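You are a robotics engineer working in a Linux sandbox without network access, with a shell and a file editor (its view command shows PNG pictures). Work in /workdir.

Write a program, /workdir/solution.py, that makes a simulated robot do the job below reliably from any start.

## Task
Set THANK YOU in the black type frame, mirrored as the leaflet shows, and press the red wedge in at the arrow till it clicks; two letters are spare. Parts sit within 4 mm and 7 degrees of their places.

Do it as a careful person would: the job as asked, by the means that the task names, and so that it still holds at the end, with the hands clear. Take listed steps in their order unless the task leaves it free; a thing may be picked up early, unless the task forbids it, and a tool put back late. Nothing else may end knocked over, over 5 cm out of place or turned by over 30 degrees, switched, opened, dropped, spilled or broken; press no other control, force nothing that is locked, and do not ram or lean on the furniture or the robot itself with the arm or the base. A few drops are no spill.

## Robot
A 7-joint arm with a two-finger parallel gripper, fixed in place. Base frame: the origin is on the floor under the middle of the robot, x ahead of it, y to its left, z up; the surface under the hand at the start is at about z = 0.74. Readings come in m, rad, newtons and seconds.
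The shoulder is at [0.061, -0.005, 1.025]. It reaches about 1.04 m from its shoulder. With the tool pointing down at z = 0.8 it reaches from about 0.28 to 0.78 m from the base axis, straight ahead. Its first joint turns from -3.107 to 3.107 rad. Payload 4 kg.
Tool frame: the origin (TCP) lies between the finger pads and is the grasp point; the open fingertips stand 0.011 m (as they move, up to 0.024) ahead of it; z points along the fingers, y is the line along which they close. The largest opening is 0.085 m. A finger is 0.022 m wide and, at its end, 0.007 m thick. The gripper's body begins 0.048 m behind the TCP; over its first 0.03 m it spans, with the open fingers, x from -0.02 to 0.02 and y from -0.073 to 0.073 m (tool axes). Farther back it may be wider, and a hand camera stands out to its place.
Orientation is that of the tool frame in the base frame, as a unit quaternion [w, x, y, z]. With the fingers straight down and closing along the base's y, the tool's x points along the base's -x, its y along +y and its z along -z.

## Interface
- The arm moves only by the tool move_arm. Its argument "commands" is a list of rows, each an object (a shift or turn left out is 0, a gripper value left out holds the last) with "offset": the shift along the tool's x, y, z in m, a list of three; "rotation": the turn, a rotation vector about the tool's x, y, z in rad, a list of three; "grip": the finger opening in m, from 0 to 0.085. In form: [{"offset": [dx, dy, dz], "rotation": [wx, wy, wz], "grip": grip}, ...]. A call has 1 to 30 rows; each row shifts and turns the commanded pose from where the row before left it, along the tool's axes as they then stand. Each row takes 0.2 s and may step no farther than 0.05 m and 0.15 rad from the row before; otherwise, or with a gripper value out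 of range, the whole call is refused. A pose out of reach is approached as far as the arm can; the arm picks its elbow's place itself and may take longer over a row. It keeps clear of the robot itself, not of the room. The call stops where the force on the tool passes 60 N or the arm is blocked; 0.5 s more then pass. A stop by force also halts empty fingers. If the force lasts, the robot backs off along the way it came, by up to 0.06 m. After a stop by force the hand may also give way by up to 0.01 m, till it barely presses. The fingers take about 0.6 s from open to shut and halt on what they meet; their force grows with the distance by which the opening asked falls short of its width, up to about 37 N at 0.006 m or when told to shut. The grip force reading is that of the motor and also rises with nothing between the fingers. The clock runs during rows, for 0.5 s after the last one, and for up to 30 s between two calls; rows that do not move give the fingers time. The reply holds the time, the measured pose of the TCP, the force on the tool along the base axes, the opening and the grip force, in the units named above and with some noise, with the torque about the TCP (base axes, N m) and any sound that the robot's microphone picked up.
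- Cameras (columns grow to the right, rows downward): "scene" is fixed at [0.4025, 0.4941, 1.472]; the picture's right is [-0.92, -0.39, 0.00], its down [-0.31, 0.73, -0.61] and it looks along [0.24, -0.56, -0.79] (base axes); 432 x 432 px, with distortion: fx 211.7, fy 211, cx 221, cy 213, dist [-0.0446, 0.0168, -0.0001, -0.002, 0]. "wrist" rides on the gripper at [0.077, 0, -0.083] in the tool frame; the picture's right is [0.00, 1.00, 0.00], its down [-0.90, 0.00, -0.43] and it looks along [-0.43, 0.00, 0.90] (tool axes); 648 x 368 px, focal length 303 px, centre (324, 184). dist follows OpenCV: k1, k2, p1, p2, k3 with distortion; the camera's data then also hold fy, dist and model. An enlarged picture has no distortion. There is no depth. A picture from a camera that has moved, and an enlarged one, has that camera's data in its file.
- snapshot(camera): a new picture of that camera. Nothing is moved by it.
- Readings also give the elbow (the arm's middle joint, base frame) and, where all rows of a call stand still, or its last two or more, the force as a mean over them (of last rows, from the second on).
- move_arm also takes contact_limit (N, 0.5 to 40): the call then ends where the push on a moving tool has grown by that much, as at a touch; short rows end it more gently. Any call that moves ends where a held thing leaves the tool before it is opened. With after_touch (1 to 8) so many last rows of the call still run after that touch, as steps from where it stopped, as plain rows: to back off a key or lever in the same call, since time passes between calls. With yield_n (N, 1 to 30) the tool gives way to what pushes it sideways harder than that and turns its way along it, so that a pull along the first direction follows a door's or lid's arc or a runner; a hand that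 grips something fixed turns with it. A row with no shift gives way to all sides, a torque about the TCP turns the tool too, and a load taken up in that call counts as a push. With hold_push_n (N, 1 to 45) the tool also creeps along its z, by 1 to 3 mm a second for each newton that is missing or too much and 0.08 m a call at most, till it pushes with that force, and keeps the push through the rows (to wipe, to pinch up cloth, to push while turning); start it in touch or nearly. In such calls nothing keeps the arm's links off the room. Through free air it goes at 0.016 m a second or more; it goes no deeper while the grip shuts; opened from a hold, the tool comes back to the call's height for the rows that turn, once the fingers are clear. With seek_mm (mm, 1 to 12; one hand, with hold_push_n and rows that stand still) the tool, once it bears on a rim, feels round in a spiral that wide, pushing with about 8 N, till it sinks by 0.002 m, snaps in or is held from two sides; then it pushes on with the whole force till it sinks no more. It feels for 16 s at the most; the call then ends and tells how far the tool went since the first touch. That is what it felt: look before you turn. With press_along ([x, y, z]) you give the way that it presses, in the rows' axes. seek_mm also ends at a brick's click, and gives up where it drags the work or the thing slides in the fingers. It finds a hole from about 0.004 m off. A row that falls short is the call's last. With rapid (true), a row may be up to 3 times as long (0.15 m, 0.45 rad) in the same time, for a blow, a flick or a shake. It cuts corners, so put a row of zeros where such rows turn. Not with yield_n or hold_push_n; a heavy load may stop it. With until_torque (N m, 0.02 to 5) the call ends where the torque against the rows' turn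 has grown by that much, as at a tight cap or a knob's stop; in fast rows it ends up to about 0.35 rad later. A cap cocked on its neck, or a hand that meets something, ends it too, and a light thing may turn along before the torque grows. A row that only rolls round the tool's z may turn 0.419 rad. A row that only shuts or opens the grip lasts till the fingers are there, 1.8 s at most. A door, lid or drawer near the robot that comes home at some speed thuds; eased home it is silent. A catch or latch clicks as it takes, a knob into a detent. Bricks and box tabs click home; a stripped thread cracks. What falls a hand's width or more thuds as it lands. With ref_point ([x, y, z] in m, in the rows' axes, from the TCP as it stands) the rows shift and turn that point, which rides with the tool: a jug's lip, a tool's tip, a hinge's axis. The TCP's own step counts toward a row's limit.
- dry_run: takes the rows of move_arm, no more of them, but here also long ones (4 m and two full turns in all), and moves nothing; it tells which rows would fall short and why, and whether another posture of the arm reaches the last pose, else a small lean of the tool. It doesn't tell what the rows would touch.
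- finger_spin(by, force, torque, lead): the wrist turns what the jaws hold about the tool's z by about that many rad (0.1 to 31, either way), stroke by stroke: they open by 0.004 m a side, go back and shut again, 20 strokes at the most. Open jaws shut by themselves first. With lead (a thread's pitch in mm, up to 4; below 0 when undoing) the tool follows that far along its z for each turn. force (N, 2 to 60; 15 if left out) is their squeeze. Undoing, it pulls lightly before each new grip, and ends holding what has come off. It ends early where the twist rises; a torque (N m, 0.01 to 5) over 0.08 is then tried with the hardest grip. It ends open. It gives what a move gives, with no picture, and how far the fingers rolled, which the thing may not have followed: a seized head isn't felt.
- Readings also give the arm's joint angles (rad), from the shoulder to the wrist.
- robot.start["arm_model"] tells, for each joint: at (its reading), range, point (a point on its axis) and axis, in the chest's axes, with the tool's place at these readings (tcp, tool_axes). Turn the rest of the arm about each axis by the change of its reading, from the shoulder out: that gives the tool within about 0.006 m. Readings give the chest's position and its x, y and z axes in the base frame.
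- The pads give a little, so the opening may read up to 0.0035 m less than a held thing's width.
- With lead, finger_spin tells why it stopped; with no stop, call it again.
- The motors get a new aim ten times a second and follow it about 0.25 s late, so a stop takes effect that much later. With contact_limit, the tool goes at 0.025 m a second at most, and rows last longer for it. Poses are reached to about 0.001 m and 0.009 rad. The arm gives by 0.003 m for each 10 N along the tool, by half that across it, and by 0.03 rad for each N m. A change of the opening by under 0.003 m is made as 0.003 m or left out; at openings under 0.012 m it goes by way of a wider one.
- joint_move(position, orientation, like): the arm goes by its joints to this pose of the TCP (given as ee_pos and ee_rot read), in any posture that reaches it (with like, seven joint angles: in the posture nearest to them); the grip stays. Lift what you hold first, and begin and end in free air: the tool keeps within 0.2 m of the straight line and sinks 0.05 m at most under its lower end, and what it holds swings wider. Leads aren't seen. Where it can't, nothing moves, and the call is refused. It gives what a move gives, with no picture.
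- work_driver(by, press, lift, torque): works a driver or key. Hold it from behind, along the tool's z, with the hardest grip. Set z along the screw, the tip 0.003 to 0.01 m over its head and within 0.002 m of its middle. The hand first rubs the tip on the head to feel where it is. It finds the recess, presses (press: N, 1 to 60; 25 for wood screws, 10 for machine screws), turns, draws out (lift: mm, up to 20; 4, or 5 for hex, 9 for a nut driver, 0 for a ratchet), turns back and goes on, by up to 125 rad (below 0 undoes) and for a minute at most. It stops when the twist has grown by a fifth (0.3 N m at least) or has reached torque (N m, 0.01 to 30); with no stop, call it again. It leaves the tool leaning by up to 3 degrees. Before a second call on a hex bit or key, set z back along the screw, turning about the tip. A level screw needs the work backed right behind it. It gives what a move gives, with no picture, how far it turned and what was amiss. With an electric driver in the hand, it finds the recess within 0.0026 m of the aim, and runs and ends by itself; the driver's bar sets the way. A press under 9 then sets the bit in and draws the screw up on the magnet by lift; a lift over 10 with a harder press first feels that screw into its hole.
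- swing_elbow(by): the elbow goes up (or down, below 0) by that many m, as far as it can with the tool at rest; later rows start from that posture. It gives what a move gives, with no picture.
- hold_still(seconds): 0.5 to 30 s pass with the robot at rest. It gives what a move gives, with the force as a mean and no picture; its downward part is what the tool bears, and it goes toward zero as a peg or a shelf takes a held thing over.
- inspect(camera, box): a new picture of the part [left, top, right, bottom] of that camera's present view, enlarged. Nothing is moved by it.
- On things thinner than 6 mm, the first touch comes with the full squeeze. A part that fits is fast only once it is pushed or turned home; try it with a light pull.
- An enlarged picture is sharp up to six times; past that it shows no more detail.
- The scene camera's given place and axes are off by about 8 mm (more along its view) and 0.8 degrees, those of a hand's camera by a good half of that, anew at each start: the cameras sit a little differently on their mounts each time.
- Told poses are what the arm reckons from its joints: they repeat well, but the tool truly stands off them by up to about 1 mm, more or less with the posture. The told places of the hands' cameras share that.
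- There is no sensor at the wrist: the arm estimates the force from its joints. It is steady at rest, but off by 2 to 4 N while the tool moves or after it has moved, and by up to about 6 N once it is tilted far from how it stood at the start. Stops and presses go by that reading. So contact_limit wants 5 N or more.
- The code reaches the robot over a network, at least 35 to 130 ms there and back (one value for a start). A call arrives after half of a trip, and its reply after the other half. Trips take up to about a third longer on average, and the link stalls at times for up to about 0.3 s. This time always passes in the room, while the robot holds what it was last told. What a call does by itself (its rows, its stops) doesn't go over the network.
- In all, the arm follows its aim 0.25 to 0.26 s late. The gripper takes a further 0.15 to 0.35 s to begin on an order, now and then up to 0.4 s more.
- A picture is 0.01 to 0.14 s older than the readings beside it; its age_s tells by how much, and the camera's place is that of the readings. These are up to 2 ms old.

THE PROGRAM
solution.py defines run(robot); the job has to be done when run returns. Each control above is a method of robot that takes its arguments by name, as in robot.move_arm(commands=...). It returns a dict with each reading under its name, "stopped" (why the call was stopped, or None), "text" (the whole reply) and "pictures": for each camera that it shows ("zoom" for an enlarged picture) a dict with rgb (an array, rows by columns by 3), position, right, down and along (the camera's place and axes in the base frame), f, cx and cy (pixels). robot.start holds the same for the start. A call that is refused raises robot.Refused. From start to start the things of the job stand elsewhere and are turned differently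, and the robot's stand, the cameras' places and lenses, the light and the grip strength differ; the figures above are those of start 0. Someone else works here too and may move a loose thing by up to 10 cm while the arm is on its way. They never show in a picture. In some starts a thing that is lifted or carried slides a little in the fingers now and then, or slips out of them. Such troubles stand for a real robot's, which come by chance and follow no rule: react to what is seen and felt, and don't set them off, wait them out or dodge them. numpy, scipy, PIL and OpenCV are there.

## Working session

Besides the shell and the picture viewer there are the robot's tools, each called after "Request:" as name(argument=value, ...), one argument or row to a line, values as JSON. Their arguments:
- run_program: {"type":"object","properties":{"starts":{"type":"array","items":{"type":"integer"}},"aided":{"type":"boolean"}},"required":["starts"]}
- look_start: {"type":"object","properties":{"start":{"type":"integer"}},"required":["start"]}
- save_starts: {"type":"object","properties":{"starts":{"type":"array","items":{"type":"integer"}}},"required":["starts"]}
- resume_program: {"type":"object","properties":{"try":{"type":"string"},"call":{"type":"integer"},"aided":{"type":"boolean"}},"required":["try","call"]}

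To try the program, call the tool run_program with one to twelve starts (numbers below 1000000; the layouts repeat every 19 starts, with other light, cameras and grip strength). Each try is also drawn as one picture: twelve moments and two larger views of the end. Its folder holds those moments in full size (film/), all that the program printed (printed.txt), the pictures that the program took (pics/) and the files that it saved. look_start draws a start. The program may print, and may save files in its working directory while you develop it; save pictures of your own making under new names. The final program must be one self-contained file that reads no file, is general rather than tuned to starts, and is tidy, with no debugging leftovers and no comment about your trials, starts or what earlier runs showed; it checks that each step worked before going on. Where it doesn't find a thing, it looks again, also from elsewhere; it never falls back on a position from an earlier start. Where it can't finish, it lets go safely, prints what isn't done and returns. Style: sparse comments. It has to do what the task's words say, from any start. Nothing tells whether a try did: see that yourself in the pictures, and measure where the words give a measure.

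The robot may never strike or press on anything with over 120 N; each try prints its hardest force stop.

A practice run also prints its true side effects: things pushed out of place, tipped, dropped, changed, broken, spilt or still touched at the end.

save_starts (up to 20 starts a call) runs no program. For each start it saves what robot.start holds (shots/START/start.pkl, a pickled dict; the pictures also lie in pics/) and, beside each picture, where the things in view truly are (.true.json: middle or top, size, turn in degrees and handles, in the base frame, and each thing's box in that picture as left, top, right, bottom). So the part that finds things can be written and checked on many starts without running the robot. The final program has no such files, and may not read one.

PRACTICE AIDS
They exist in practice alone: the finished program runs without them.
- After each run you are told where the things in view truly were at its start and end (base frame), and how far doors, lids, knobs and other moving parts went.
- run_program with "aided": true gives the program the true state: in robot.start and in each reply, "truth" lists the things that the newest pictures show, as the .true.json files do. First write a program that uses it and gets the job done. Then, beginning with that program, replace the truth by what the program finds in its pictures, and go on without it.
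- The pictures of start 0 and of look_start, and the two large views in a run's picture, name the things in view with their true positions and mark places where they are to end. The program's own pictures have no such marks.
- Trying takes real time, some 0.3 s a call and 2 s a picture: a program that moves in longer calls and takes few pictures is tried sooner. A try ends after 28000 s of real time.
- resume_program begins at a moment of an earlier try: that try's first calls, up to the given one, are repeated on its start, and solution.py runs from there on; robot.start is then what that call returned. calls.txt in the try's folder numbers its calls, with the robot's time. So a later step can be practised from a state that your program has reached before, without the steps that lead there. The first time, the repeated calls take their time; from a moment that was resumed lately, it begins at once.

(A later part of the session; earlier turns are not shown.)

```bash
cd /workdir; cat src/g_job.py
```

```text
# ---------------------------------------------------------------- the job

RELEASE = 4.5 * MM      # how far the fingers open in the frame
Slot = namedtuple("Slot", "kind x y")


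def slots():
    """The parts' places in the frame, in the leaflet's order."""
    y, out = INNER[1], []
    for row in ROWS:
        out += [Slot(kind, (i - 2) * 2 * BLOCK[0], y - BLOCK[1]) for i, kind in enumerate(row)]
        y -= 2 * BLOCK[1]
        out.append(Slot("bar", 0, y - BAR[1]))
        y -= 2 * BAR[1]
    return out + [Slot("wedge", 0, (y - INNER[1]) / 2)]


SLOTS = slots()


class Setter(Handler):
    def in_frame(self, part):
        return inv(self.frame) @ part.T

    def misfit(self, part, slot):
        """How far a part is from its place: the shift in the frame's axes, and the angle."""
        T = self.in_frame(part)
        turns = [np.eye(3)] + [turn(np.pi * EZ)] * (slot.kind in SAME_UPSIDE_DOWN)
        turns += [R @ turn(np.pi * EX) for R in turns if slot.kind == "bar"]
        return (T[:3, 3] - (slot.x, slot.y, half_size(slot.kind)[2]),
                min(np.linalg.norm(rotvec(T[:3, :3] @ R)) for R in turns))

    def tool_for(self, x, y, z, pitch=0.0):
        """The tool pose that holds the load at x, y in the frame, z over its floor."""
        kind, held = self.load
        turns = [np.eye(3)] + [turn(np.pi * EZ)] * (kind in SAME_UPSIDE_DOWN)
        if kind == "bar" and held[2, 2] > 0:
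            turns = [R @ turn(np.pi * EX) for R in turns]
        poses = [self.frame @ pose(turn(pitch * EY) @ R, (x, y, z + half_size(kind)[2])) @ inv(held) for R in turns]
        return min(poses, key=lambda T: abs(hand_angles(T)[0] - hand_angles(self.arm.aim)[0]))

    def hover(self, x, y):
        """Brings the load over the frame, and measures both again."""
        for _ in range(3):
            self.travel(self.tool_for(x, y, 0.035))
            self.check_load()
            if self.track_frame([self.view()]) < 3 * MM:
                break
        tool = self.tool_for(x, y, 0)
        tips = min(corners(b)[:, 2].min() for b in finger_solid(tool, self.arm.gap)[:2]) - self.frame[2, 3]
        if tool[2, 2] > -np.cos(0.25) or tips > 2 * half_size(self.load[0])[2] - 2.5 * MM:
            raise Trouble(f"{self.load[0]} has slid too far in the fingers")

    def lowest(self, x, y):
        """How low the load can go at this place with room for the fingers to open."""
        obstacles = frame_solid(self.frame) + [b for p in self.set_parts() if p.slot.y > y + 5 * MM for b in p.solid]
        for z in np.arange(0, 9, 0.5) * MM:
            if clearance(finger_solid(self.tool_for(x, y, z), self.arm.gap), obstacles) > 0.8 * MM:
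                return z
        raise Trouble(f"no room for the fingers beside {self.load[0]}")

    def lower(self, *goals):
        self.arm.go(*goals, step=0.003, contact_limit=8, pause=1)
        if self.arm.at[2, 3] - goals[-1][2, 3] > 4 * MM:
            raise Trouble(f"{self.load[0]} does not go down")

    def insert_block(self, slot):
        """Lowers a block beside its place, then slides it against its neighbour and the row's back."""
        row = [part for part in self.set_parts() if part.slot.y == slot.y]
        x, y = (2 * len(row) + 1) * BLOCK[0] - INNER[0], slot.y
        ends = [carry(inv(self.frame), corners(part.solid[0]))[:, 0].max() + BLOCK[0] for part in row]
        entry = max([x] + ends) + 4 * MM
        self.hover(entry, y - 3 * MM)
        z = self.lowest(x, y)
        over_wall = entry + BLOCK[0] > INNER[0] - 4 * MM
        slide = WALL + 2.5 * MM if over_wall else z + 1.5 * MM
        self.arm.settle(self.tool_for(entry, y - 3 * MM, 0.027))
        self.lower(self.tool_for(entry, y - 3 * MM, slide))
        self.arm.go(self.tool_for(x - 1.3 * MM, y - 3 * MM, slide), step=0.003)
        if over_wall:
            self.lower(self.tool_for(x - 0.5 * MM, y - 3 * MM, z + 1.5 * MM))
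        self.lower(self.tool_for(x - 0.5 * MM, y + 0.7 * MM, z + 1.5 * MM), self.tool_for(x, y, z))
        self.let_go(RELEASE)

    def insert_bar(self, slot):
        """Dips one end in and slides it against the side, so that the other end clears."""
        y, pitch = max(slot.y - 0.02, BAR[1] + 3.5 * MM - INNER[1]), -0.07
        self.hover(4 * MM, y)
        z = self.lowest(0, y)
        self.arm.settle(self.tool_for(4 * MM, y, 0.03, pitch))
        self.lower(self.tool_for(4 * MM, y, WALL - MM, pitch))
        self.arm.go(self.tool_for(-3 * MM, y, WALL - MM, pitch), step=0.002)
        self.lower(self.tool_for(-3 * MM, y, max(z, 5 * MM), pitch / 2), self.tool_for(-MM, y, z))
        self.let_go(RELEASE)

    def insert_wedge(self, slot):
        self.arm.clicked = False
        self.hover(slot.x, slot.y)
        view, ways = self.view(), (self.load[1], self.load[1] @ pose(turn(np.pi * EX)))
        marks = [fit([view], "wedge", view.tool @ held, give=PINCHED, axes=view.tool[:3, :3])[1] for held in ways]
        if marks[1] > marks[0] + 0.05:
            self.load = "wedge", ways[1]
            raise Trouble("the wedge is upside down")
        self.arm.settle(self.tool_for(slot.x, slot.y, 0.02))
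        self.arm.move(self.tool_for(slot.x, slot.y, self.lowest(slot.x, slot.y)), step=0.003, contact_limit=8)
        self.let_go(RELEASE)

    def fingertips(self, x, y, z):
        """The tool pose with the shut fingertips at this point of the frame, their flats facing along y."""
        poses = [self.frame @ pose(hand(yaw), (x, y, z + tip_length(0))) for yaw in (0, np.pi)]
        return min(poses, key=lambda T: abs(hand_angles(T)[0] - hand_angles(self.arm.aim)[0]))

    def push_bar(self, part, slot):
        """Closes the bar up against the row behind it."""
        arm, finger, z = self.arm, 7 * MM, WALL + 1.3 * MM
        start = carry(inv(self.frame), corners(part.solid[0]))[:, 1].min() - finger - 3 * MM
        end = slot.y - BAR[1] - finger
        self.travel(self.fingertips(0, start, 0.04), grip=0)
        arm.settle(self.fingertips(0, start, 0.028))
        arm.go(self.fingertips(0, start, z), step=0.004, contact_limit=8)
        arm.go(self.fingertips(0, end + 2.5 * MM, z), step=0.002, pause=1)
        arm.go(self.fingertips(0, end - 2 * MM, z), self.fingertips(0, end - 2 * MM, 0.04), step=0.01)

    def press_wedge(self, part):
        """Presses on the wedge, harder if need be, until it clicks."""
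        arm, (x, y, _) = self.arm, self.in_frame(part)[:3, 3]
        self.travel(self.fingertips(x, y, 0.045), grip=0)
        arm.settle(self.fingertips(x, y, 0.033))
        for depth in (0.013, 0.02):
            arm.move(self.fingertips(x, y, 2 * WEDGE[2] - depth), step=0.002, pause=2)
            if arm.clicked or arm.reply["stopped"]:
                break
        arm.go(self.fingertips(x, y, 0.045), step=0.01)

    def remeasure(self, views, part):
        """A part in the frame, sought where it was and at its place, flat on the floor or not."""
        others, R = self.things(part), levelled(part.T, top_side(part.T))
        kind, reaches = apparent(views, part), (3, 2, 1.2, 1)

        def merit(fitted):
            return fitted.score + min(0, clearance(fitted.solid[:1], others) + 1.5 * MM) / 0.015

        flat = pose(R, (*part.centre[:2], self.frame[2, 3] + rise(kind, R)))
        starts = [(shifted(flat, self.frame[:3, 1] * d * MM), reaches) for d in (0, -2, 2)]
        if part.slot:
            home = pose(R, carry(self.frame, (part.slot.x, part.slot.y, rise(kind, R))))
            starts += [(home, reaches), (home, (1, 1))]
        give = LEVEL if kind in GLYPHS else FLAT
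        flat = max((judge(views, kind, T, others, reaches=r, give=give) for T, r in starts), key=merit)
        give = UNROLLED if kind == "bar" else FREE
        free = best(judge(views, kind, T, others, reaches=reaches, give=give, axes=T[:3, :3]) for T in (part.T, flat.T))
        now = free if free.score > flat.score + 0.1 and (flat.score < 0.4 or not part.slot) else flat
        part.T, part.score = now.T, now.score

    def measure(self, views):
        for part in self.parts[::-1]:
            if self.over_frame(part.centre):
                self.remeasure(views, part)
        self.parts = [part for part in self.parts if part.score > 0.3 or not self.over_frame(part.centre)]
        for part in self.parts:
            part.slot = None
        for slot in SLOTS:
            slack = {"bar": (3, 24, 3), "wedge": (4, 3, 9)}.get(slot.kind, (11, 6, 3))
            fitting = [part for part in self.parts if self.seated(part, slot, np.array(slack) * MM, 0.2)]
            if not fitting:
                break
            fitting[0].slot = slot

    def set_parts(self):
        return [part for part in self.parts if part.slot]

    def seated(self, part, slot, slack=3.2 * MM, skew=0.1):
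        shift, angle = self.misfit(part, slot)
        return part.kind == slot.kind and part.score > 0.3 and (abs(shift) < slack).all() and angle < skew

    def review(self):
        """Works out how many places, from the first on, hold their parts well enough to go on."""
        target, views = carry(self.frame, (0, 0, 0.015)), []
        for side in (-1, 1):
            self.face(target, 0.19, self.frame[:3, :3] @ (side * 0.4, 0.35, -1))
            views.append(self.view(target, 1.2))
        self.track_frame(views)
        for view in views:
            self.anchor(view)
        self.measure(views)
        known = list(self.parts)
        self.observe(views[0])
        if known != self.parts:
            self.measure(views)

    def fill(self, slot):
        """One go at a place; it may end with a part only turned over or brought nearer."""
        part, views = self.find(slot.kind)
        grasps = self.grasps(part, "set") if part.kind == slot.kind else []
        if not grasps:
            return self.prepare(part, views)
        self.take(part, views, grasps[0])
        {"bar": self.insert_bar, "wedge": self.insert_wedge}.get(slot.kind, self.insert_block)(slot)

    def clear_out(self, stray):
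        part, views = self.examine(stray.centre, stray)
        if part is not None:
            self.prepare(part, views)

    def step(self):
        """Does the next thing that the forme needs, and looks at what came of it."""
        placed = sorted(self.set_parts(), key=lambda part: SLOTS.index(part.slot))
        last = placed[-1] if placed else None
        strays = [part for part in self.parts if not part.slot and self.over_frame(part.centre)]
        unknown = [point for _, point in self.suspects if self.over_frame(point)]
        if last and last.kind == "wedge":
            if not self.arm.clicked:
                self.press_wedge(last)
        elif unknown:
            self.suspects = [suspect for suspect in self.suspects if suspect[1] is not unknown[0]]
            self.dismissed.append(unknown[0])
            self.examine(unknown[0])
        elif len(strays) > 1 or strays and strays[0].kind != SLOTS[len(placed)].kind:
            self.clear_out(max(strays, key=lambda part: part.centre[2] + 0.1 * self.in_frame(part)[0, 3]))
        elif last and last.kind == "bar" and not self.seated(last, last.slot, (3 * MM, 1.3 * MM, 3 * MM), 0.025):
            self.push_bar(last, last.slot)
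        else:
            self.fill(SLOTS[len(placed)])
        self.review()

    def done(self):
        placed = self.set_parts()
        return len(placed) == len(SLOTS) and self.arm.clicked and all(self.seated(p, p.slot) for p in placed)

    def get_bearings(self):
        for attempt in range(3):
            try:
                self.calibrate()
                return self.survey(0)
            except Trouble as trouble:
                if attempt == 2:
                    raise GivingUp(str(trouble))
                self.recover()

    def set_all(self):
        self.get_bearings()
        goes, upset = [0] * (len(SLOTS) + 1), None
        while not self.done():
            count = len(self.set_parts())
            goes[count] += 1
            if goes[count] > (4 if count == len(SLOTS) else 36):
                raise GivingUp("no more headway")
            try:
                if upset is not None:
                    self.recover()
                    self.review()
                    self.dismissed = []
                    self.look_round(upset)
                    upset = None
                else:
                    self.step()
            except Trouble as trouble:
                print(f"Trying again: {trouble}")
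                upset = np.r_[self.arm.at[:2, 3], self.level] if upset is None else upset

    def report(self):
        placed = {part.slot for part in self.set_parts() if self.seated(part, part.slot)}
        missing = [slot.kind for slot in SLOTS if slot not in placed]
        if missing:
            print("Not set:", ", ".join(missing))
        if not self.arm.clicked:
            print("The wedge has not clicked in.")


def run(robot):
    setter = Setter(robot)
    try:
        setter.set_all()
        print("THANK YOU is set and the wedge has clicked in.")
    except (GivingUp, robot.Refused) as reason:
        print(f"Stopping: {reason}")
        with contextlib.suppress(Trouble, robot.Refused):
            setter.recover()
        setter.report()
```

```bash
cd /workdir; cat src/a_geometry.py src/b_arm.py
```

```text
"""Sets THANK YOU in the type frame as the leaflet shows it and locks it with the wedge.

Poses are 4x4 matrices in the base frame. Seen from the arrow's side, the frame's x points to
the right and its y away from the arrow; a part in its place has the same axes.
"""
import contextlib
import itertools
import re
from collections import namedtuple

import cv2
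import numpy as np
from scipy.ndimage import gaussian_filter1d
from scipy.spatial.transform import Rotation

MM = 0.001
EX, EY, EZ = np.eye(3)

TABLE_Z = 0.74
MAT = np.array([400, 160, 5]) * MM          # half sizes
INNER = np.array([61, 52]) * MM
OUTER = np.array([76.8, 67.9]) * MM
ARROW = [(0, -53), (9, -66.3), (-9, -66.3)]
WALL, PLATE, RELIEF = 11 * MM, 5 * MM, 3 * MM
BLOCK = np.array([12, 15, 10]) * MM
BAR = np.array([60, 7, 8]) * MM
WEDGE = np.array([28, 7, 11]) * MM
LEAFLET, LEAN = 0.21, 0.5                    # half its width, and how far it leans back

ROWS = (("K", "N", "A", "H", "T"), ("heart", "U", "O", "Y", "heart"))
SPARE = ("E", "V")
SAME_UPSIDE_DOWN = ("H", "N", "O", "bar", "wedge")


def arc(radius, y, start, stop):
    return [(radius * np.cos(a), y + radius * np.sin(a)) for a in np.radians(np.linspace(start, stop, 9))]


def mirrored(half):
    return half + [(-x, y) for x, y in half[::-1] if x]


# Outlines of the raised faces in mm: clockwise round the ink, anticlockwise round a hole.
GLYPHS = {
    "T": [mirrored([(8, 11), (8, 7), (2, 7), (2, -11)])],
    "H": [mirrored([(4, 2), (4, 11), (8, 11), (8, -11), (4, -11), (4, -2)])],
    "A": [mirrored([(2.4, 11), (9.1, -11), (5, -11), (3.6, -6.6)]), [(0, 5), (-2.3, -2.4), (2.3, -2.4)]],
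    "N": [[(-8, 11), (-4, 11), (-4, -3.2), (3.9, 11), (8, 11), (8, -11), (4, -11), (4, 3.2), (-3.9, -11),
           (-8, -11)]],
    "K": [[(-8.5, 11), (-3.7, 11), (4, 1.6), (4, 11), (8, 11), (8, -11), (4, -11), (4, -4.6), (1.7, -2.2),
           (-4.4, -11), (-8.9, -11), (-1.4, 1.2)]],
    "Y": [mirrored([(0, 3), (4.6, 11), (9, 11), (2, -2), (2, -11)])],
    "O": [arc(8, 3, 180, 0) + arc(8, -3, 0, -180), arc(4, 3, 0, 180) + arc(4, -3, 180, 360)],
    "U": [[(8, 11)] + arc(8, -3, 0, -180) + [(-8, 11), (-4, 11)] + arc(4, -3, 180, 360) + [(4, 11)]],
    "heart": [mirrored([(0, 5), (1.5, 7.2), (3.5, 8.4), (5.5, 8.5), (7.5, 7.6), (9.1, 5.6), (9.5, 3.6),
                        (8.7, 1), (7.3, -0.8), (2, -5.6), (0, -8.2)])],
    "E": [[(-7, 11), (7.4, 11), (7.4, -11), (-7, -11), (-7, -7), (3.4, -7), (3.4, -2), (-5, -2), (-5, 2),
           (3.4, 2), (3.4, 7), (-7, 7)]],
    "V": [mirrored([(0, -5.2), (5, 11), (9, 11), (2.4, -11)])],
}


class Trouble(Exception):
    """A step did not work out and may be tried again."""


class GivingUp(Exception):
    """The job cannot be finished."""


# ---------------------------------------------------------------- geometry

def pose(R=np.eye(3), p=(0, 0, 0)):
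    T = np.eye(4)
    T[:3, :3], T[:3, 3] = R, p
    return T


def turn(v):
    return Rotation.from_rotvec(v).as_matrix()


def rotvec(R):
    return Rotation.from_matrix(R[:3, :3]).as_rotvec()


def inv(T):
    return pose(T[:3, :3].T, -T[:3, :3].T @ T[:3, 3])


def carry(T, points):
    return np.asarray(points) @ T[:3, :3].T + T[:3, 3]


def shifted(T, by):
    return pose(T[:3, :3], T[:3, 3] + by)


def unit(v):
    return v / np.maximum(np.linalg.norm(v, axis=-1, keepdims=True), 1e-12)


def wrap(angle):
    return (angle + np.pi) % (2 * np.pi) - np.pi


def heading(v):
    return np.arctan2(v[1], v[0])


def apart(A, B):
    """Distance and angle between two poses."""
    return np.linalg.norm(A[:3, 3] - B[:3, 3]), np.linalg.norm(rotvec(A[:3, :3].T @ B[:3, :3]))


Box = namedtuple("Box", "T half")
CORNERS = np.array(list(itertools.product((-1, 1), repeat=3)))


def box(T, x, y, z):
    lo, hi = np.sort([x, y, z]).T
    return Box(T @ pose(p=(lo + hi) / 2), (hi - lo) / 2)


def corners(b):
    return carry(b.T, CORNERS * b.half)


def clearance(first, second):
    """Least separation between two sets of boxes; below zero where they overlap."""
    if not first or not second:
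        return np.inf
    A, a = (np.array(v)[:, None] for v in zip(*first))
    B, b = (np.array(v)[None] for v in zip(*second))
    U, V = np.broadcast_arrays(A[..., :3, :3].swapaxes(-1, -2), B[..., :3, :3].swapaxes(-1, -2))
    crossed = np.cross(U[:, :, :, None], V[:, :, None]).reshape(*U.shape[:2], 9, 3)
    axes = unit(np.concatenate([U, V, crossed], 2))

    def spread(W, half):
        return (abs(axes @ W.swapaxes(-1, -2)) * half[:, :, None]).sum(-1)

    between = abs((axes * (B - A)[:, :, None, :3, 3]).sum(-1))
    gaps = np.where(abs(axes).sum(-1) > 0.5, between - spread(U, a) - spread(V, b), -np.inf)
    return gaps.max(-1).min()


def hidden(eye, points, boxes):
    """Which points lie behind one of the boxes, seen from eye."""
    out = np.zeros(len(points), bool)
    for T, half in boxes:
        start = (eye - T[:3, 3]) @ T[:3, :3]
        ray = (points - eye) @ T[:3, :3] + 1e-12
        t0, t1 = (-half - start) / ray, (half - start) / ray
        enter, leave = np.minimum(t0, t1).max(1), np.maximum(t0, t1).min(1)
        out |= (enter < leave) & (enter < 0.992) & (leave > 0)
    return out


def half_size(kind):
    return {"bar": BAR, "wedge": WEDGE}.get(kind, BLOCK)


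def solid(kind, T):
    x, y, z = half_size(kind)
    boxes = [box(T, (-x, x), (-y, y), (-z, z))]
    if kind not in ("bar", "wedge"):
        boxes.append(box(T, (-9 * MM, 9 * MM), (-11 * MM, 11 * MM), (z, z + RELIEF)))
    return boxes


def frame_solid(T):
    (a, b), (A, B) = INNER, OUTER
    return ([box(T, (-A, A), (-B, B), (-PLATE, 0))]
            + [box(T, (s * a, s * A), (-B, B), (0, WALL)) for s in (-1, 1)]
            + [box(T, (-A, A), (s * b, s * B), (0, WALL)) for s in (-1, 1)])


def leaflet_solid(foot, half_width):
    return box(foot @ pose(turn((0.05 - LEAN) * EX)), (-half_width, half_width), (-2 * MM, 0.2), (0, 0.32))


def tip_length(gap):
    """How far the fingertips stand ahead of the TCP."""
    return np.sqrt(0.0571 ** 2 - (gap / 2 - 0.005) ** 2) - 0.0326


def finger_solid(T, gap):
    tip, g = tip_length(gap), gap / 2
    steps = ((0.011, 0.0075, 0, 0.0055), (0.011, 0.0135, 0.0055, 0.039), (0.018, 0.034, 0.039, 0.085))
    return [box(T, (-w, w), (s * g, s * (g + thick)), (tip - far, tip - near))
            for w, thick, near, far in steps for s in (-1, 1)]


def hand_solid(T, gap):
    """Fingers, linkage, wrist, camera, its bracket and the box opposite it."""
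    return finger_solid(T, gap) + [box(T, *np.array(b) * MM) for b in (
        ((-20, 20), (-73, 73), (-100, -48)), ((-42, 42), (-46, 46), (-310, -80)),
        ((62, 102), (-16, 16), (-118, -74)), ((30, 85), (-46, 46), (-160, -125)),
        ((-60, -30), (-20, 20), (-135, -95)))]


# ---------------------------------------------------------------- arm

DOWN = np.diag([1.0, -1.0, -1.0])


def hand(yaw, tilt=0.0, roll=0.0):
    """Tool axes with the camera towards yaw; a positive tilt raises the camera's side."""
    return Rotation.from_euler("ZYX", [yaw, -tilt, roll]).as_matrix() @ DOWN


def hand_angles(T):
    """Yaw, tilt and roll, with the yaw counted so that the last joint never has to wrap."""
    yaw, pitch, roll = Rotation.from_matrix(T[:3, :3] @ DOWN).as_euler("ZYX")
    bearing = heading(T[:3, 3])
    return np.array([bearing + wrap(yaw - bearing), -pitch, roll])


class Arm:
    def __init__(self, robot):
        self.robot = robot
        model = robot.start["arm_model"]
        joints = np.array(model["point"] + [model["tcp"]])[[1, 3, 5, 7]]
        self.shoulder = joints[0] + robot.start["chest position"]
        self.lengths = np.linalg.norm(np.diff(joints, axis=0), axis=1)
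        self.clicked = False
        self.note(robot.start)
        self.aim = self.at

    def note(self, reply):
        w, x, y, z = reply["ee_rot"]
        self.at = pose(Rotation.from_quat([x, y, z, w]).as_matrix(), reply["ee_pos"])
        self.gap = reply["finger_gap"]
        self.reply = reply
        self.clicked |= re.search(r"heard:.*(snap|click)", reply["text"]) is not None

    def posture(self, T):
        """Stretch, the three wrist angles and the elbow's place, with the elbow up."""
        upper, fore, tool = self.lengths
        reach = T[:3, 3] - tool * T[:3, 2] - self.shoulder
        d = np.linalg.norm(reach)
        side = unit(np.cross(EZ, reach))
        lift = np.arccos(np.clip((upper ** 2 + d ** 2 - fore ** 2) / (2 * upper * d), -1, 1))
        elbow = turn(-lift * side) @ reach * upper / d
        forearm = unit(reach - elbow)
        hinge = unit(np.cross(forearm, T[:3, 2]))
        twist = np.arctan2(hinge @ np.cross(forearm, side), hinge @ side)
        spin = np.arctan2(hinge @ T[:3, 0], -hinge @ T[:3, 1])
        return d / (upper + fore), twist, np.arccos(forearm @ T[:3, 2]), spin, self.shoulder + elbow

    def strain(self, T):
        """Near 0 for an easy pose, 1 at the edge of what the arm does well."""
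        stretch, twist, bend, spin, elbow = self.posture(T)
        forward = (elbow - self.shoulder)[:2] @ unit(T[:2, 3])
        return max(0, (stretch - 0.9) / 0.088, (0.5 - stretch) / 0.12, (abs(twist) - 1.2) / 0.6,
                   (bend - 1.6) / 0.35, (0.5 - bend) / 0.25, (abs(spin) - 2.2) / 0.7, (0.16 - forward) / 0.11,
                   (abs(hand_angles(T)[0] - heading(T[:3, 3])) - 2.3) / 0.6)

    def path(self, start, goal, step=0.04):
        a, b = hand_angles(start), hand_angles(goal)
        if start is self.aim:
            spin = self.reply["joint angles"][6]
            if abs(spin) > 2 and (a[0] - heading(start[:3, 3])) * spin < -4:
                a[0] += 2 * np.pi * np.sign(spin)
        shift = goal[:3, 3] - start[:3, 3]
        n = int(max(np.linalg.norm(shift) / step, abs(b - a).sum() / 0.14)) + 1
        return [pose(hand(*(a + (b - a) * t)), start[:3, 3] + shift * t) for t in np.arange(1, n + 1) / n]

    def move(self, *goals, step=0.04, grip=None, pause=0, **options):
        """Goes straight through the goals and tells whether nothing stopped the arm."""
        poses = [self.aim]
        for goal in goals:
            poses += self.path(poses[-1], goal, step)
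        poses += poses[-1:] * pause
        rows = [{"offset": S[:3, 3].tolist(), "rotation": rotvec(S).tolist()}
                for S in (inv(A) @ B for A, B in zip(poses, poses[1:]))]
        if grip is not None:
            rows[0]["grip"] = float(np.clip(grip, 0, 0.085))
        for i in range(0, len(rows), 30):
            self.note(self.robot.move_arm(commands=rows[i:i + 30], **options))
            if self.reply["stopped"]:
                self.aim = self.at
                return False
        self.aim = poses[-1]
        return True

    def go(self, *goals, **options):
        if not self.move(*goals, **options):
            raise Trouble(self.reply["stopped"].split(";")[0])

    def grip(self, gap):
        self.move(grip=gap, pause=5)

    def settle(self, goal, step=0.02):
        """In free air: goes to the goal and takes out what the arm falls short by."""
        self.go(goal, step=step)
        for _ in range(2):
            off, angle = apart(self.at, goal)
            if off < 0.7 * MM and angle < 0.008:
                break
            self.aim = self.at
            self.go(goal)
        if apart(self.at, goal)[0] > 3 * MM:
            raise Trouble("the arm falls short")

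    def flipped(self):
        """Whether the shoulder has gone over backwards, which soon leads to the first joint's limit."""
        return abs(self.reply["joint angles"][0] - heading(self.at[:3, 3])) > 2.2 or self.reply["joint angles"][1] < 0

    def unwind(self):
        """Goes high up, from where the joints can safely return to their usual posture."""
        bearing = heading(self.at[:3, 3])
        high, *lower = (pose(hand(bearing), self.shoulder + turn(bearing * EZ) @ (ahead, 0, up))
                        for ahead, up in ((0.34, 0.08), (0.45, 0), (0.5, -0.05)))
        self.go(shifted(self.aim, 0.1 * EZ), high)
        for T in lower:
            x, y, z, w = Rotation.from_matrix(T[:3, :3]).as_quat()
            stretch, twist, bend, spin, _ = self.posture(T)
            like = [bearing, 0.4, 0, 2 * np.arccos(stretch), -twist, bend, spin]
            with contextlib.suppress(self.robot.Refused):
                self.note(self.robot.joint_move(position=T[:3, 3].tolist(), orientation=[w, x, y, z], like=like))
                self.aim = self.at
                if not self.flipped():
                    return

    def raise_elbow(self):
        low = self.posture(self.at)[4][2] - self.reply["elbow"][2]
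        if low > 0.015:
            self.note(self.robot.swing_elbow(by=float(low)))
```

```bash
cd /workdir; cat src/e_bench.py
```

```text
# ---------------------------------------------------------------- the bench: what lies where

class Bench:
    def __init__(self, robot):
        self.robot, self.arm = robot, Arm(robot)
        self.lens, self.balance, self.biases = LENS, np.ones(3), []
        self.frame = None
        self.mat = pose(turn(-np.pi / 2 * EZ), (0.6, 0, TABLE_Z + 2 * MAT[2]))
        self.leaflet = []
        self.parts, self.suspects, self.dismissed = [], [], []
        self.load = None        # the held part's kind and its pose in the tool frame

    @property
    def level(self):
        return self.mat[2, 3]

    def loose(self, kind):
        return [part for part in self.parts if part.kind == kind and part.slot is None]

    def things(self, but=None):
        boxes = [b for part in self.parts if part is not but for b in part.solid]
        return boxes + self.leaflet + ([] if self.frame is None else frame_solid(self.frame))

    def furniture(self):
        x, y, z = MAT
        return [box(self.mat, (-x, x), (-y, y), (-2 * z, 0)), box(self.mat, (-1, 1), (-1, 1), (-0.2, -2 * z))]

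    def over_frame(self, point):
        return (abs(carry(inv(self.frame), point)[:2]) < OUTER).all()

    def ground(self, point):
        if self.frame is not None and (abs(carry(inv(self.frame), point)[:2]) < INNER).all():
            return self.frame[2, 3]
        return self.level - (0 if (abs(carry(inv(self.mat), point)[:2]) < MAT[:2]).all() else 2 * MAT[2])

    def moving_solid(self, T):
        boxes = hand_solid(T, self.arm.gap)
        return boxes + (solid(self.load[0], T @ self.load[1]) if self.load else [])

    def above(self, T, boxes, direction=EZ):
        """T, moved until the boxes that ride with it clear everything that lies on the mat."""
        low = min(corners(b)[:, 2].min() for b in boxes)
        return shifted(T, direction / direction[2] * max(0, self.level + 0.04 - low))

    def clear(self, T):
        return self.above(T, self.moving_solid(T))

    def route(self, goal):
        """Poses that lead to the goal clear of everything and with little strain."""
        arm = self.arm
        start = arm.aim
        obstacles = self.things() + [box(self.mat, (-1, 1), (-1, 1), (-0.2, 0.029))]
        bearing = (heading(start[:3, 3]) + heading(goal[:3, 3])) / 2
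        routes = [[goal]]
        for z in max(start[2, 3], goal[2, 3]) + np.array([0.02, 0.08]):
            routes.append([shifted(T, (z - T[2, 3]) * EZ) for T in (start, goal)] + [goal])
        for radius, upright in itertools.product((0.6, 0.52), (False, True)):
            hub = radius * np.array([np.cos(bearing), np.sin(bearing), 0]) + (self.level + 0.17) * EZ
            yaws = [hand_angles(T)[0] - heading(T[:3, 3]) + bearing for T in (start, goal)]
            axes = [hand(yaw, *(hand_angles(T)[1:] * (not upright))) for yaw, T in zip(yaws, (start, goal))]
            routes.append([pose(R, hub) for R in axes] + [goal])

        def fault(route):
            poses = [T for a, b in zip([start] + route, route) for T in arm.path(a, b)]
            room = min(clearance(self.moving_solid(T), obstacles) for T in poses)
            return max(0, 5 * MM - room) / MM + max(0, max(map(arm.strain, poses)) - 1.1)

        faults = []
        for route in routes:
            faults.append(fault(route))
            if faults[-1] == 0:
                break
        if min(faults) > 5:
            raise Trouble("no free way")
        return routes[int(np.argmin(faults))]

    def travel(self, goal, grip=None):
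        arm = self.arm
        for _ in range(2):
            arm.go(*self.route(goal), grip=grip, pause=1)
            arm.raise_elbow()
            off, angle = apart(arm.at, goal)
            if off < 0.006 and angle < 0.04 and not arm.flipped():
                return
            arm.unwind()
        raise Trouble("the arm falls short")

    # ------------------------------------------------------------ looking

    def snap(self, target=None, zoom=1):
        if zoom == 1:
            picture = self.robot.snapshot(camera="wrist")["pictures"]["wrist"]
        else:
            known = self.robot.start["pictures"]["wrist"]
            size = np.array(known["rgb"].shape[1::-1])
            x, y, z = carry(inv(self.arm.at @ self.lens), target)
            half = size / 2 / zoom
            middle = np.clip(np.array([x, y]) / z * known["f"] + (known["cx"], known["cy"]), half, size - half)
            picture = self.robot.inspect(camera="wrist", box=[*(middle - half).tolist(), *(middle + half).tolist()])
            picture = picture["pictures"]["zoom"]
        axes = Rotation.from_matrix(np.array([picture[k] for k in ("right", "down", "along")]).T)
        told = pose(axes.as_matrix(), picture["position"]) @ inv(LENS)
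        self.biases.append(np.r_[(self.arm.at - told)[:3, 3], rotvec(self.arm.at @ inv(told))])
        return picture, told, self.arm.gap

    def develop(self, picture, told, gap):
        """A view placed in the same coordinates as the arm's own readings."""
        return View(picture, nudged(told, np.mean(self.biases[:12], axis=0)), self.lens, gap, self.balance)

    def view(self, target=None, zoom=1):
        return self.develop(*self.snap(target, zoom))

    def aimed(self, target, distance, R):
        return pose(R, target - R @ (self.lens[:3, 3] + self.lens[:3, 2] * distance))

    def face(self, target, distance, direction=-EZ):
        """Takes the camera to where it sees the target as nearly along direction as the arm can."""
        arm, options = self.arm, []
        for yaw, tilt, d in itertools.product(np.arange(-8, 9) * 0.3, np.arange(-3, 8) * 0.15,
                                              (distance, distance + 0.05)):
            T = self.aimed(target, d, hand(heading(target) + yaw, tilt))
            off = np.arccos(np.clip((T @ self.lens)[:3, 2] @ unit(direction), -1, 1))
            turning = abs(hand_angles(T) - hand_angles(arm.aim)).sum()
            options.append((off + 0.05 * turning + 4 * (d - distance), T))
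        obstacles = self.things() + [box(self.mat, (-1, 1), (-1, 1), (-0.2, 0.029))]
        for _, T in sorted(options, key=lambda option: option[0]):
            if (arm.strain(T) < 0.75 and clearance(hand_solid(T, 0.085), obstacles) > 0.012
                    and not hidden((T @ self.lens)[:3, 3], target[None], self.leaflet)[0]):
                return self.travel(T, grip=None if self.load else 0.085)
        raise Trouble("no place to look from")

    def find_frame(self):
        places = [(0.58, y) for y in (0, -0.22, 0.22)] + [(0.5, y) for y in (0.35, 0, -0.35)]
        for x, y in places if self.frame is None else [self.frame[:2, 3]] + places:
            target = np.array([x, y, self.level])
            self.face(target, 0.32)
            view = self.view()
            view.balance = self.balance = white_balance(view.rgb)
            guess = spot_frame(view, plane(pose(p=target + (PLATE + WALL) * EZ), (0.24, 0.36), 2 * MM))
            if guess is not None:
                return guess, view
        raise Trouble("the frame is not to be seen")

    def feel_height(self, point):
        """Touches the surface at a point with the shut fingertips."""
        arm = self.arm
        T = pose(hand(hand_angles(arm.aim)[0]), point + tip_length(0) * EZ)
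        self.travel(shifted(T, 0.04 * EZ), grip=0)
        if arm.move(shifted(T, -0.02 * EZ), step=0.005, contact_limit=7):
            raise Trouble("the fingertips meet nothing")
        arm.go(shifted(arm.aim, -2.5 * MM * EZ), pause=1)
        z = arm.at[2, 3] - tip_length(0) + 0.5 * MM       # the fingers give this much
        arm.go(shifted(T, 0.04 * EZ))
        return z

    def calibrate(self):
        guess, _ = self.find_frame()
        guess[2, 3] = self.feel_height(guess[:3, 3])
        bearing, shots = heading(guess[:3, 3]), []
        for yaw, tilt, distance, aside in ((-1.57, 0, 0.2, 0), (-1.57, 0.7, 0.21, 0), (0, 0.1, 0.25, 0.11),
                                           (0, 0.1, 0.25, -0.11), (1.57, 0.7, 0.21, 0), (1.57, 0, 0.2, 0)):
            self.travel(self.aimed(guess[:3, 3] + aside * EY, distance, hand(bearing + yaw, tilt)), grip=0.085)
            shots.append(self.snap())
        views = [self.develop(*shot) for shot in shots]
        starts = [shifted(guess, (x, y, 0)) for x, y in itertools.product((-0.012, -0.006, 0, 0.006, 0.012), repeat=2)]
        lens, frame, _ = min((calibrate(views, T) for T in starts), key=lambda result: result[2])
        for view in views:
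            view.camera = view.tool @ lens
            seen, found = fit([view], "frame", frame, give=LEVEL)
            if found < 0.7 or apart(seen, frame)[0] > 4 * MM:
                raise Trouble("the views of the frame disagree")
        self.lens, self.frame = lens, frame
        self.mat = pose(self.mat[:3, :3], frame[:3, 3] - PLATE * EZ)
        self.leaflet = [leaflet_solid(self.mat @ pose(p=(0, MAT[1] + 0.01, -2 * MAT[2])), 0.3)]

    def map_bench(self, views):
        """Measures the mat and the foot of the leaflet behind it."""
        grid = plane(self.mat, (0.6, 0.35))
        green = np.any([(v.tones(grid)[0] < -0.35) & v.covers(grid) for v in views], axis=0)
        pixels = max(blobs(green, grid, 7, 1000), key=lambda blob: blob[0].sum())[0]
        middle, (w, h), angle = cv2.minAreaRect(grid[pixels][:, :2].astype(np.float32))
        yaw = np.radians(angle) + (np.pi / 2 if h > w else 0)
        self.mat = pose(turn((yaw % np.pi - np.pi) * EZ), (*middle, self.level))
        best_mark = 0.3
        for y, yaw in itertools.product(np.arange(5, 50, 1.5) * MM, np.arange(-4, 5) * 0.008):
            foot = self.mat @ pose(turn(yaw * EZ), (0, MAT[1] + y, -2 * MAT[2]))
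            strips = [carry(foot, [[(x, *across) for x in np.arange(-150, 151) * 2 * MM]]) for across in
                      ((-2.5 * MM, 0), 3 * MM * np.array([np.sin(LEAN), np.cos(LEAN)]))]
            before, margin = (paper_share(views, strip[0]) for strip in strips)
            marks = np.convolve(margin - before, np.ones(int(LEAFLET / MM)), "same") * MM / LEAFLET
            if marks.max() > best_mark:
                best_mark = marks.max()
                self.leaflet = [leaflet_solid(foot @ pose(p=(marks.argmax() - 150) * 2 * MM * EX), LEAFLET + 0.008)]

    def survey(self, attempt):
        direction = [-EZ, EX / 2 - EZ, EY / 2 - EZ, -EY / 2 - EZ][attempt % 4]
        views, shift = [], 0.05 * (attempt % 2)
        for x, y in ((-0.3, 0.08), (0, 0.08), (0.3, 0.08), (0.3, -0.15), (0, -0.15), (-0.3, -0.15)):
            self.face(carry(self.mat, (x * (1 + 4 * shift), y - shift, 0)), 0.3, direction)
            views.append(self.view())
        if attempt == 0:
            self.map_bench(views)
        self.suspects, self.dismissed = [], []
        for view in views:
            self.observe(view)

    def rested(self, views, part, blockers):
        """The same part, set flat on what is under it if the pictures agree with that."""
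        R = levelled(part.T, top_side(part.T))
        z = self.ground(part.centre) + rise(part.kind, R)
        grounds = {self.ground(point) for point in corners(Box(part.T, half_size(part.kind) + 2 * MM))}
        if part.kind == "bar" and len(grounds) == 1 and clearance(part.solid, blockers) > 4 * MM:
            flat = best(judge(views, "bar", pose(R, view.lift(part.centre, z)), blockers, give=FLAT) for view in views)
            return flat if flat.score > 0.65 * part.score else part
        if abs(z - part.centre[2]) > (0.012 if len(views) == 1 else 0.004):
            return part
        flat = judge(views, part.kind, pose(R, views[-1].lift(part.centre, z)), blockers, reaches=(2, 1.2, 1),
                     give=FLAT)
        tilt = apart(pose(R), pose(part.T[:3, :3]))[1]
        agrees = flat.score > 0.8 * part.score if len(views) == 1 else tilt < 0.04
        return flat if agrees else part

    def observe(self, view):
        """Brings the list of loose parts up to date with one picture."""
        for part in [part for part in self.parts if part.slot is None]:
            others = self.things(part)
            in_sight = view.sees(corners(part.solid[0]), others)[CORNERS @ part.T[2, :3] > 0].all()
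            if in_sight and not still_there(view, part, others):
                self.parts.remove(part)
        self.suspects = [s for s in self.suspects if not view.sees(s[1][None], self.things())[0]]
        grid = plane(self.mat, (0.53, 0.32))
        red, blue, bright = view.tones(grid)

        def unexplained():
            known = [Box(T, half + 2.5 * MM) for part in self.parts for T, half in part.solid]
            return view.covers(grid, known + self.leaflet + self.arrow())

        for pixels, middle, yaw, length in list(blobs((red > 0.13) & unexplained(), grid, 3, 50)):
            ground, blockers = self.ground(view.lift(middle, self.level + 0.015)), self.things()
            if np.median(red[pixels]) > 0.55 and pixels.sum() > 450:
                part = read_shape([view], "wedge", middle, [yaw], ground, blockers)
            elif length > 0.11:
                part = read_shape([view], "bar", middle, [yaw], ground, blockers)
            elif length < 0.045:
                part = read_glyph(view, middle, ground, blockers)
            else:
                continue
            whole = view.sees(corners(part.solid[0])).mean() > 0.7
            taken = any(np.linalg.norm(other.centre - part.centre) < 0.012 for other in self.parts)
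            if part.score > GOOD and whole and not taken:
                self.parts.append(self.rested([view], part, blockers))
        free = unexplained() & view.covers(grid, [Box(T, half + 3 * MM) for T, half in frame_solid(self.frame)[1:]])
        border = (abs(carry(inv(self.mat), grid)[..., :2]) - MAT[:2]).max(-1)
        table = free & (border > 0.008)
        warmth, odd = red - 1.55 * blue, np.zeros_like(table)
        for _ in range(2):
            contrast = (warmth - local_mean(warmth, table & ~odd) + 0.3 * (local_mean(bright, table & ~odd) - bright))
            odd = table & (contrast > 0.09)
        odd |= free & (border < -0.003) & (red > -0.3) & ((blue < -0.15) | (red > 0.13))
        for pixels, middle, _, length in blobs(odd, grid, 11, 200):
            point = view.lift(middle, self.ground(middle) + 0.012)
            listed = [s[1] for s in self.suspects] + self.dismissed
            if length < 0.16 and all(np.linalg.norm(point - other) > 0.03 for other in listed):
                on_table = table[pixels].mean() > 0.5
                self.suspects.append((np.median(contrast[pixels]) if on_table else 1, point))
        self.suspects.sort(key=lambda suspect: suspect[0])

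    def arrow(self):
        return [box(self.frame, (-0.013, 0.013), (-0.071, -0.051), (WALL - MM, WALL))]

    def nearest(self, point, within):
        near = [part for part in self.parts if part.slot is None and np.linalg.norm(part.centre - point) < within]
        return min(near, key=lambda part: np.linalg.norm(part.centre - point), default=None)

    def has_room(self, part):
        return clearance(part.solid[:1], self.things(part) + self.furniture()) > -5 * MM

    def look_round(self, point):
        self.face(point, 0.3)
        self.observe(self.view())

    def examine(self, point, expected=None):
        """A close look at what lies at a point. Gives the part there, if any, and the views of it."""
        zoom = 2.2 if expected and expected.kind in GLYPHS else 1.5
        self.face(point, 0.21)
        views = [self.view(point, zoom)]
        self.parts = [part for part in self.parts if part is not expected]
        self.observe(views[0])
        seen = self.nearest(point, 0.025)
        if seen and seen.kind in GLYPHS and seen.score > 0.6:
            return seen, views
        tries = [part for part in (seen, expected) if part]
        self.parts += [expected] if expected else []
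        along = unit(tries[0].T[:3, 0] * (1, 1, 0) + 1e-3 * EX) if tries else EX
        for side in (1, -1):
            self.face(point, 0.2, side * along + np.cross(EZ, along) / 4 - 1.3 * EZ)
            views.append(self.view(point, zoom))
        self.parts = [part for part in self.parts if part not in tries]
        blockers, ground = self.things(), self.ground(point)
        tries = [polish(views, p, blockers) for p in tries]
        if not any(p.score > 0.55 and self.has_room(p) for p in tries):
            letter = polish(views, read_glyph(views[0], point, ground, blockers), blockers)
            shapes = [read_shape(views, kind, point, np.arange(8) * np.pi / 8, ground, blockers)
                      for kind in ("block", "bar", "wedge")]
            tries += [letter] + [polish(views, p, blockers) for p in shapes + [Part("block", letter.T)]]
        part = max(tries, key=lambda p: p.score * self.has_room(p))
        if part.kind not in GLYPHS:
            part = right_way_up(views, part, blockers)
        if part.kind == "block" and part.score > GOOD and self.has_room(part):
            part = self.inked_side(views, part, blockers)
        if part.score < GOOD or not self.has_room(part):
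            self.dismissed.append(point)
            return None, views
        part = self.rested(views, part, blockers)
        self.parts.append(part)
        return part, views

    def inked_side(self, views, part, blockers):
        """Turns a blank block's pose so that its z points to the side with the letter."""
        choices = []
        for T in (part.T, part.T @ pose(turn(np.pi * EX))):
            face = T @ pose(p=(BLOCK[2] + RELIEF / 2) * EZ)
            seen_from = list(views)
            if abs(T[2, 2]) < 0.6:
                self.face(face[:3, 3], 0.2, -T[:3, 2] - 0.8 * EZ)
                seen_from.append(self.view(face[:3, 3], 2.2))
            square, view = max(((unit(v.eye - face[:3, 3]) @ T[:3, 2], v) for v in seen_from), key=lambda s: s[0])
            choices.append((ink(view, plane(face, (0.008, 0.011))).mean() if square > 0.25 else 0.15, T))
        part = Part("block", max(choices, key=lambda choice: choice[0])[1], part.score)
        if part.T[2, 2] < 0.6:
            return part
        letter = best(judge(views, kind, part.T @ pose(turn(angle * EZ)), blockers, reaches=(2, 1.2, 1))
                      for kind in GLYPHS for angle in np.arange(4) * np.pi / 2)
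        return letter if letter.score > 0.5 or part.T[2, 2] > 0.97 else part

    def find(self, kind):
        """A loose part of this kind, or a block whose letter does not show, seen from close by."""
        surveys = 0
        for _ in range(40):
            known = self.loose(kind) or (self.loose("block") if kind in GLYPHS else [])
            if known:
                expected = min(known[::-1], key=lambda part: (not self.over_frame(part.centre),
                                                             self.arm.strain(pose(hand(0), part.centre))))
                part, views = self.examine(expected.centre, expected)
                if part is not None and (part.kind == kind or part.kind == "block" and kind in GLYPHS):
                    return part, views
                if not self.loose(kind):
                    self.look_round(expected.centre)
            elif self.suspects:
                self.examine(self.suspects.pop()[1])
            elif surveys < 4:
                surveys += 1
                self.survey(surveys)
            else:
                break
        raise GivingUp(f"{kind} is not to be found")

    def fit_frame(self, views, start, **options):
        held = solid(self.load[0], views[-1].tool @ self.load[1]) if self.load else []
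        blockers = [Box(T, half + MM) for part in self.parts for T, half in part.solid] + held
        return fit(views, "frame", start, blockers, **options)

    def anchor(self, view):
        """Takes the arm's error out of a view's place by the frame that it shows."""
        seen, found = self.fit_frame([view], self.frame, give=LEVEL)
        if found > 0.6:
            view.camera = self.frame @ inv(seen) @ view.camera

    def track_frame(self, views):
        """Follows the frame, which is loose on the mat; tells how far it has moved."""
        frame, found = self.fit_frame(views, self.frame, give=FLAT)
        if found < 0.8:
            starts = [shifted(self.frame, (x, y, 0)) for x, y in itertools.product((-0.006, 0, 0.006), repeat=2)]
            frame, found = max((self.fit_frame(views, T, give=FLAT) for T in starts), key=lambda f: f[1])
        if found < 0.5 and self.fit_frame(views[-1:], frame, give=LEVEL)[1] < 0.5:
            guess, view = self.find_frame()
            frame, found = fit([view], "frame", guess, reaches=(6, 4, 3, 2, 1.2), give=FLAT)
        change, distance = frame @ inv(self.frame), apart(frame, self.frame)[0]
        for part in self.parts:
            if part.slot is not None:
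                part.T = change @ part.T
        self.frame = frame
        return distance
```

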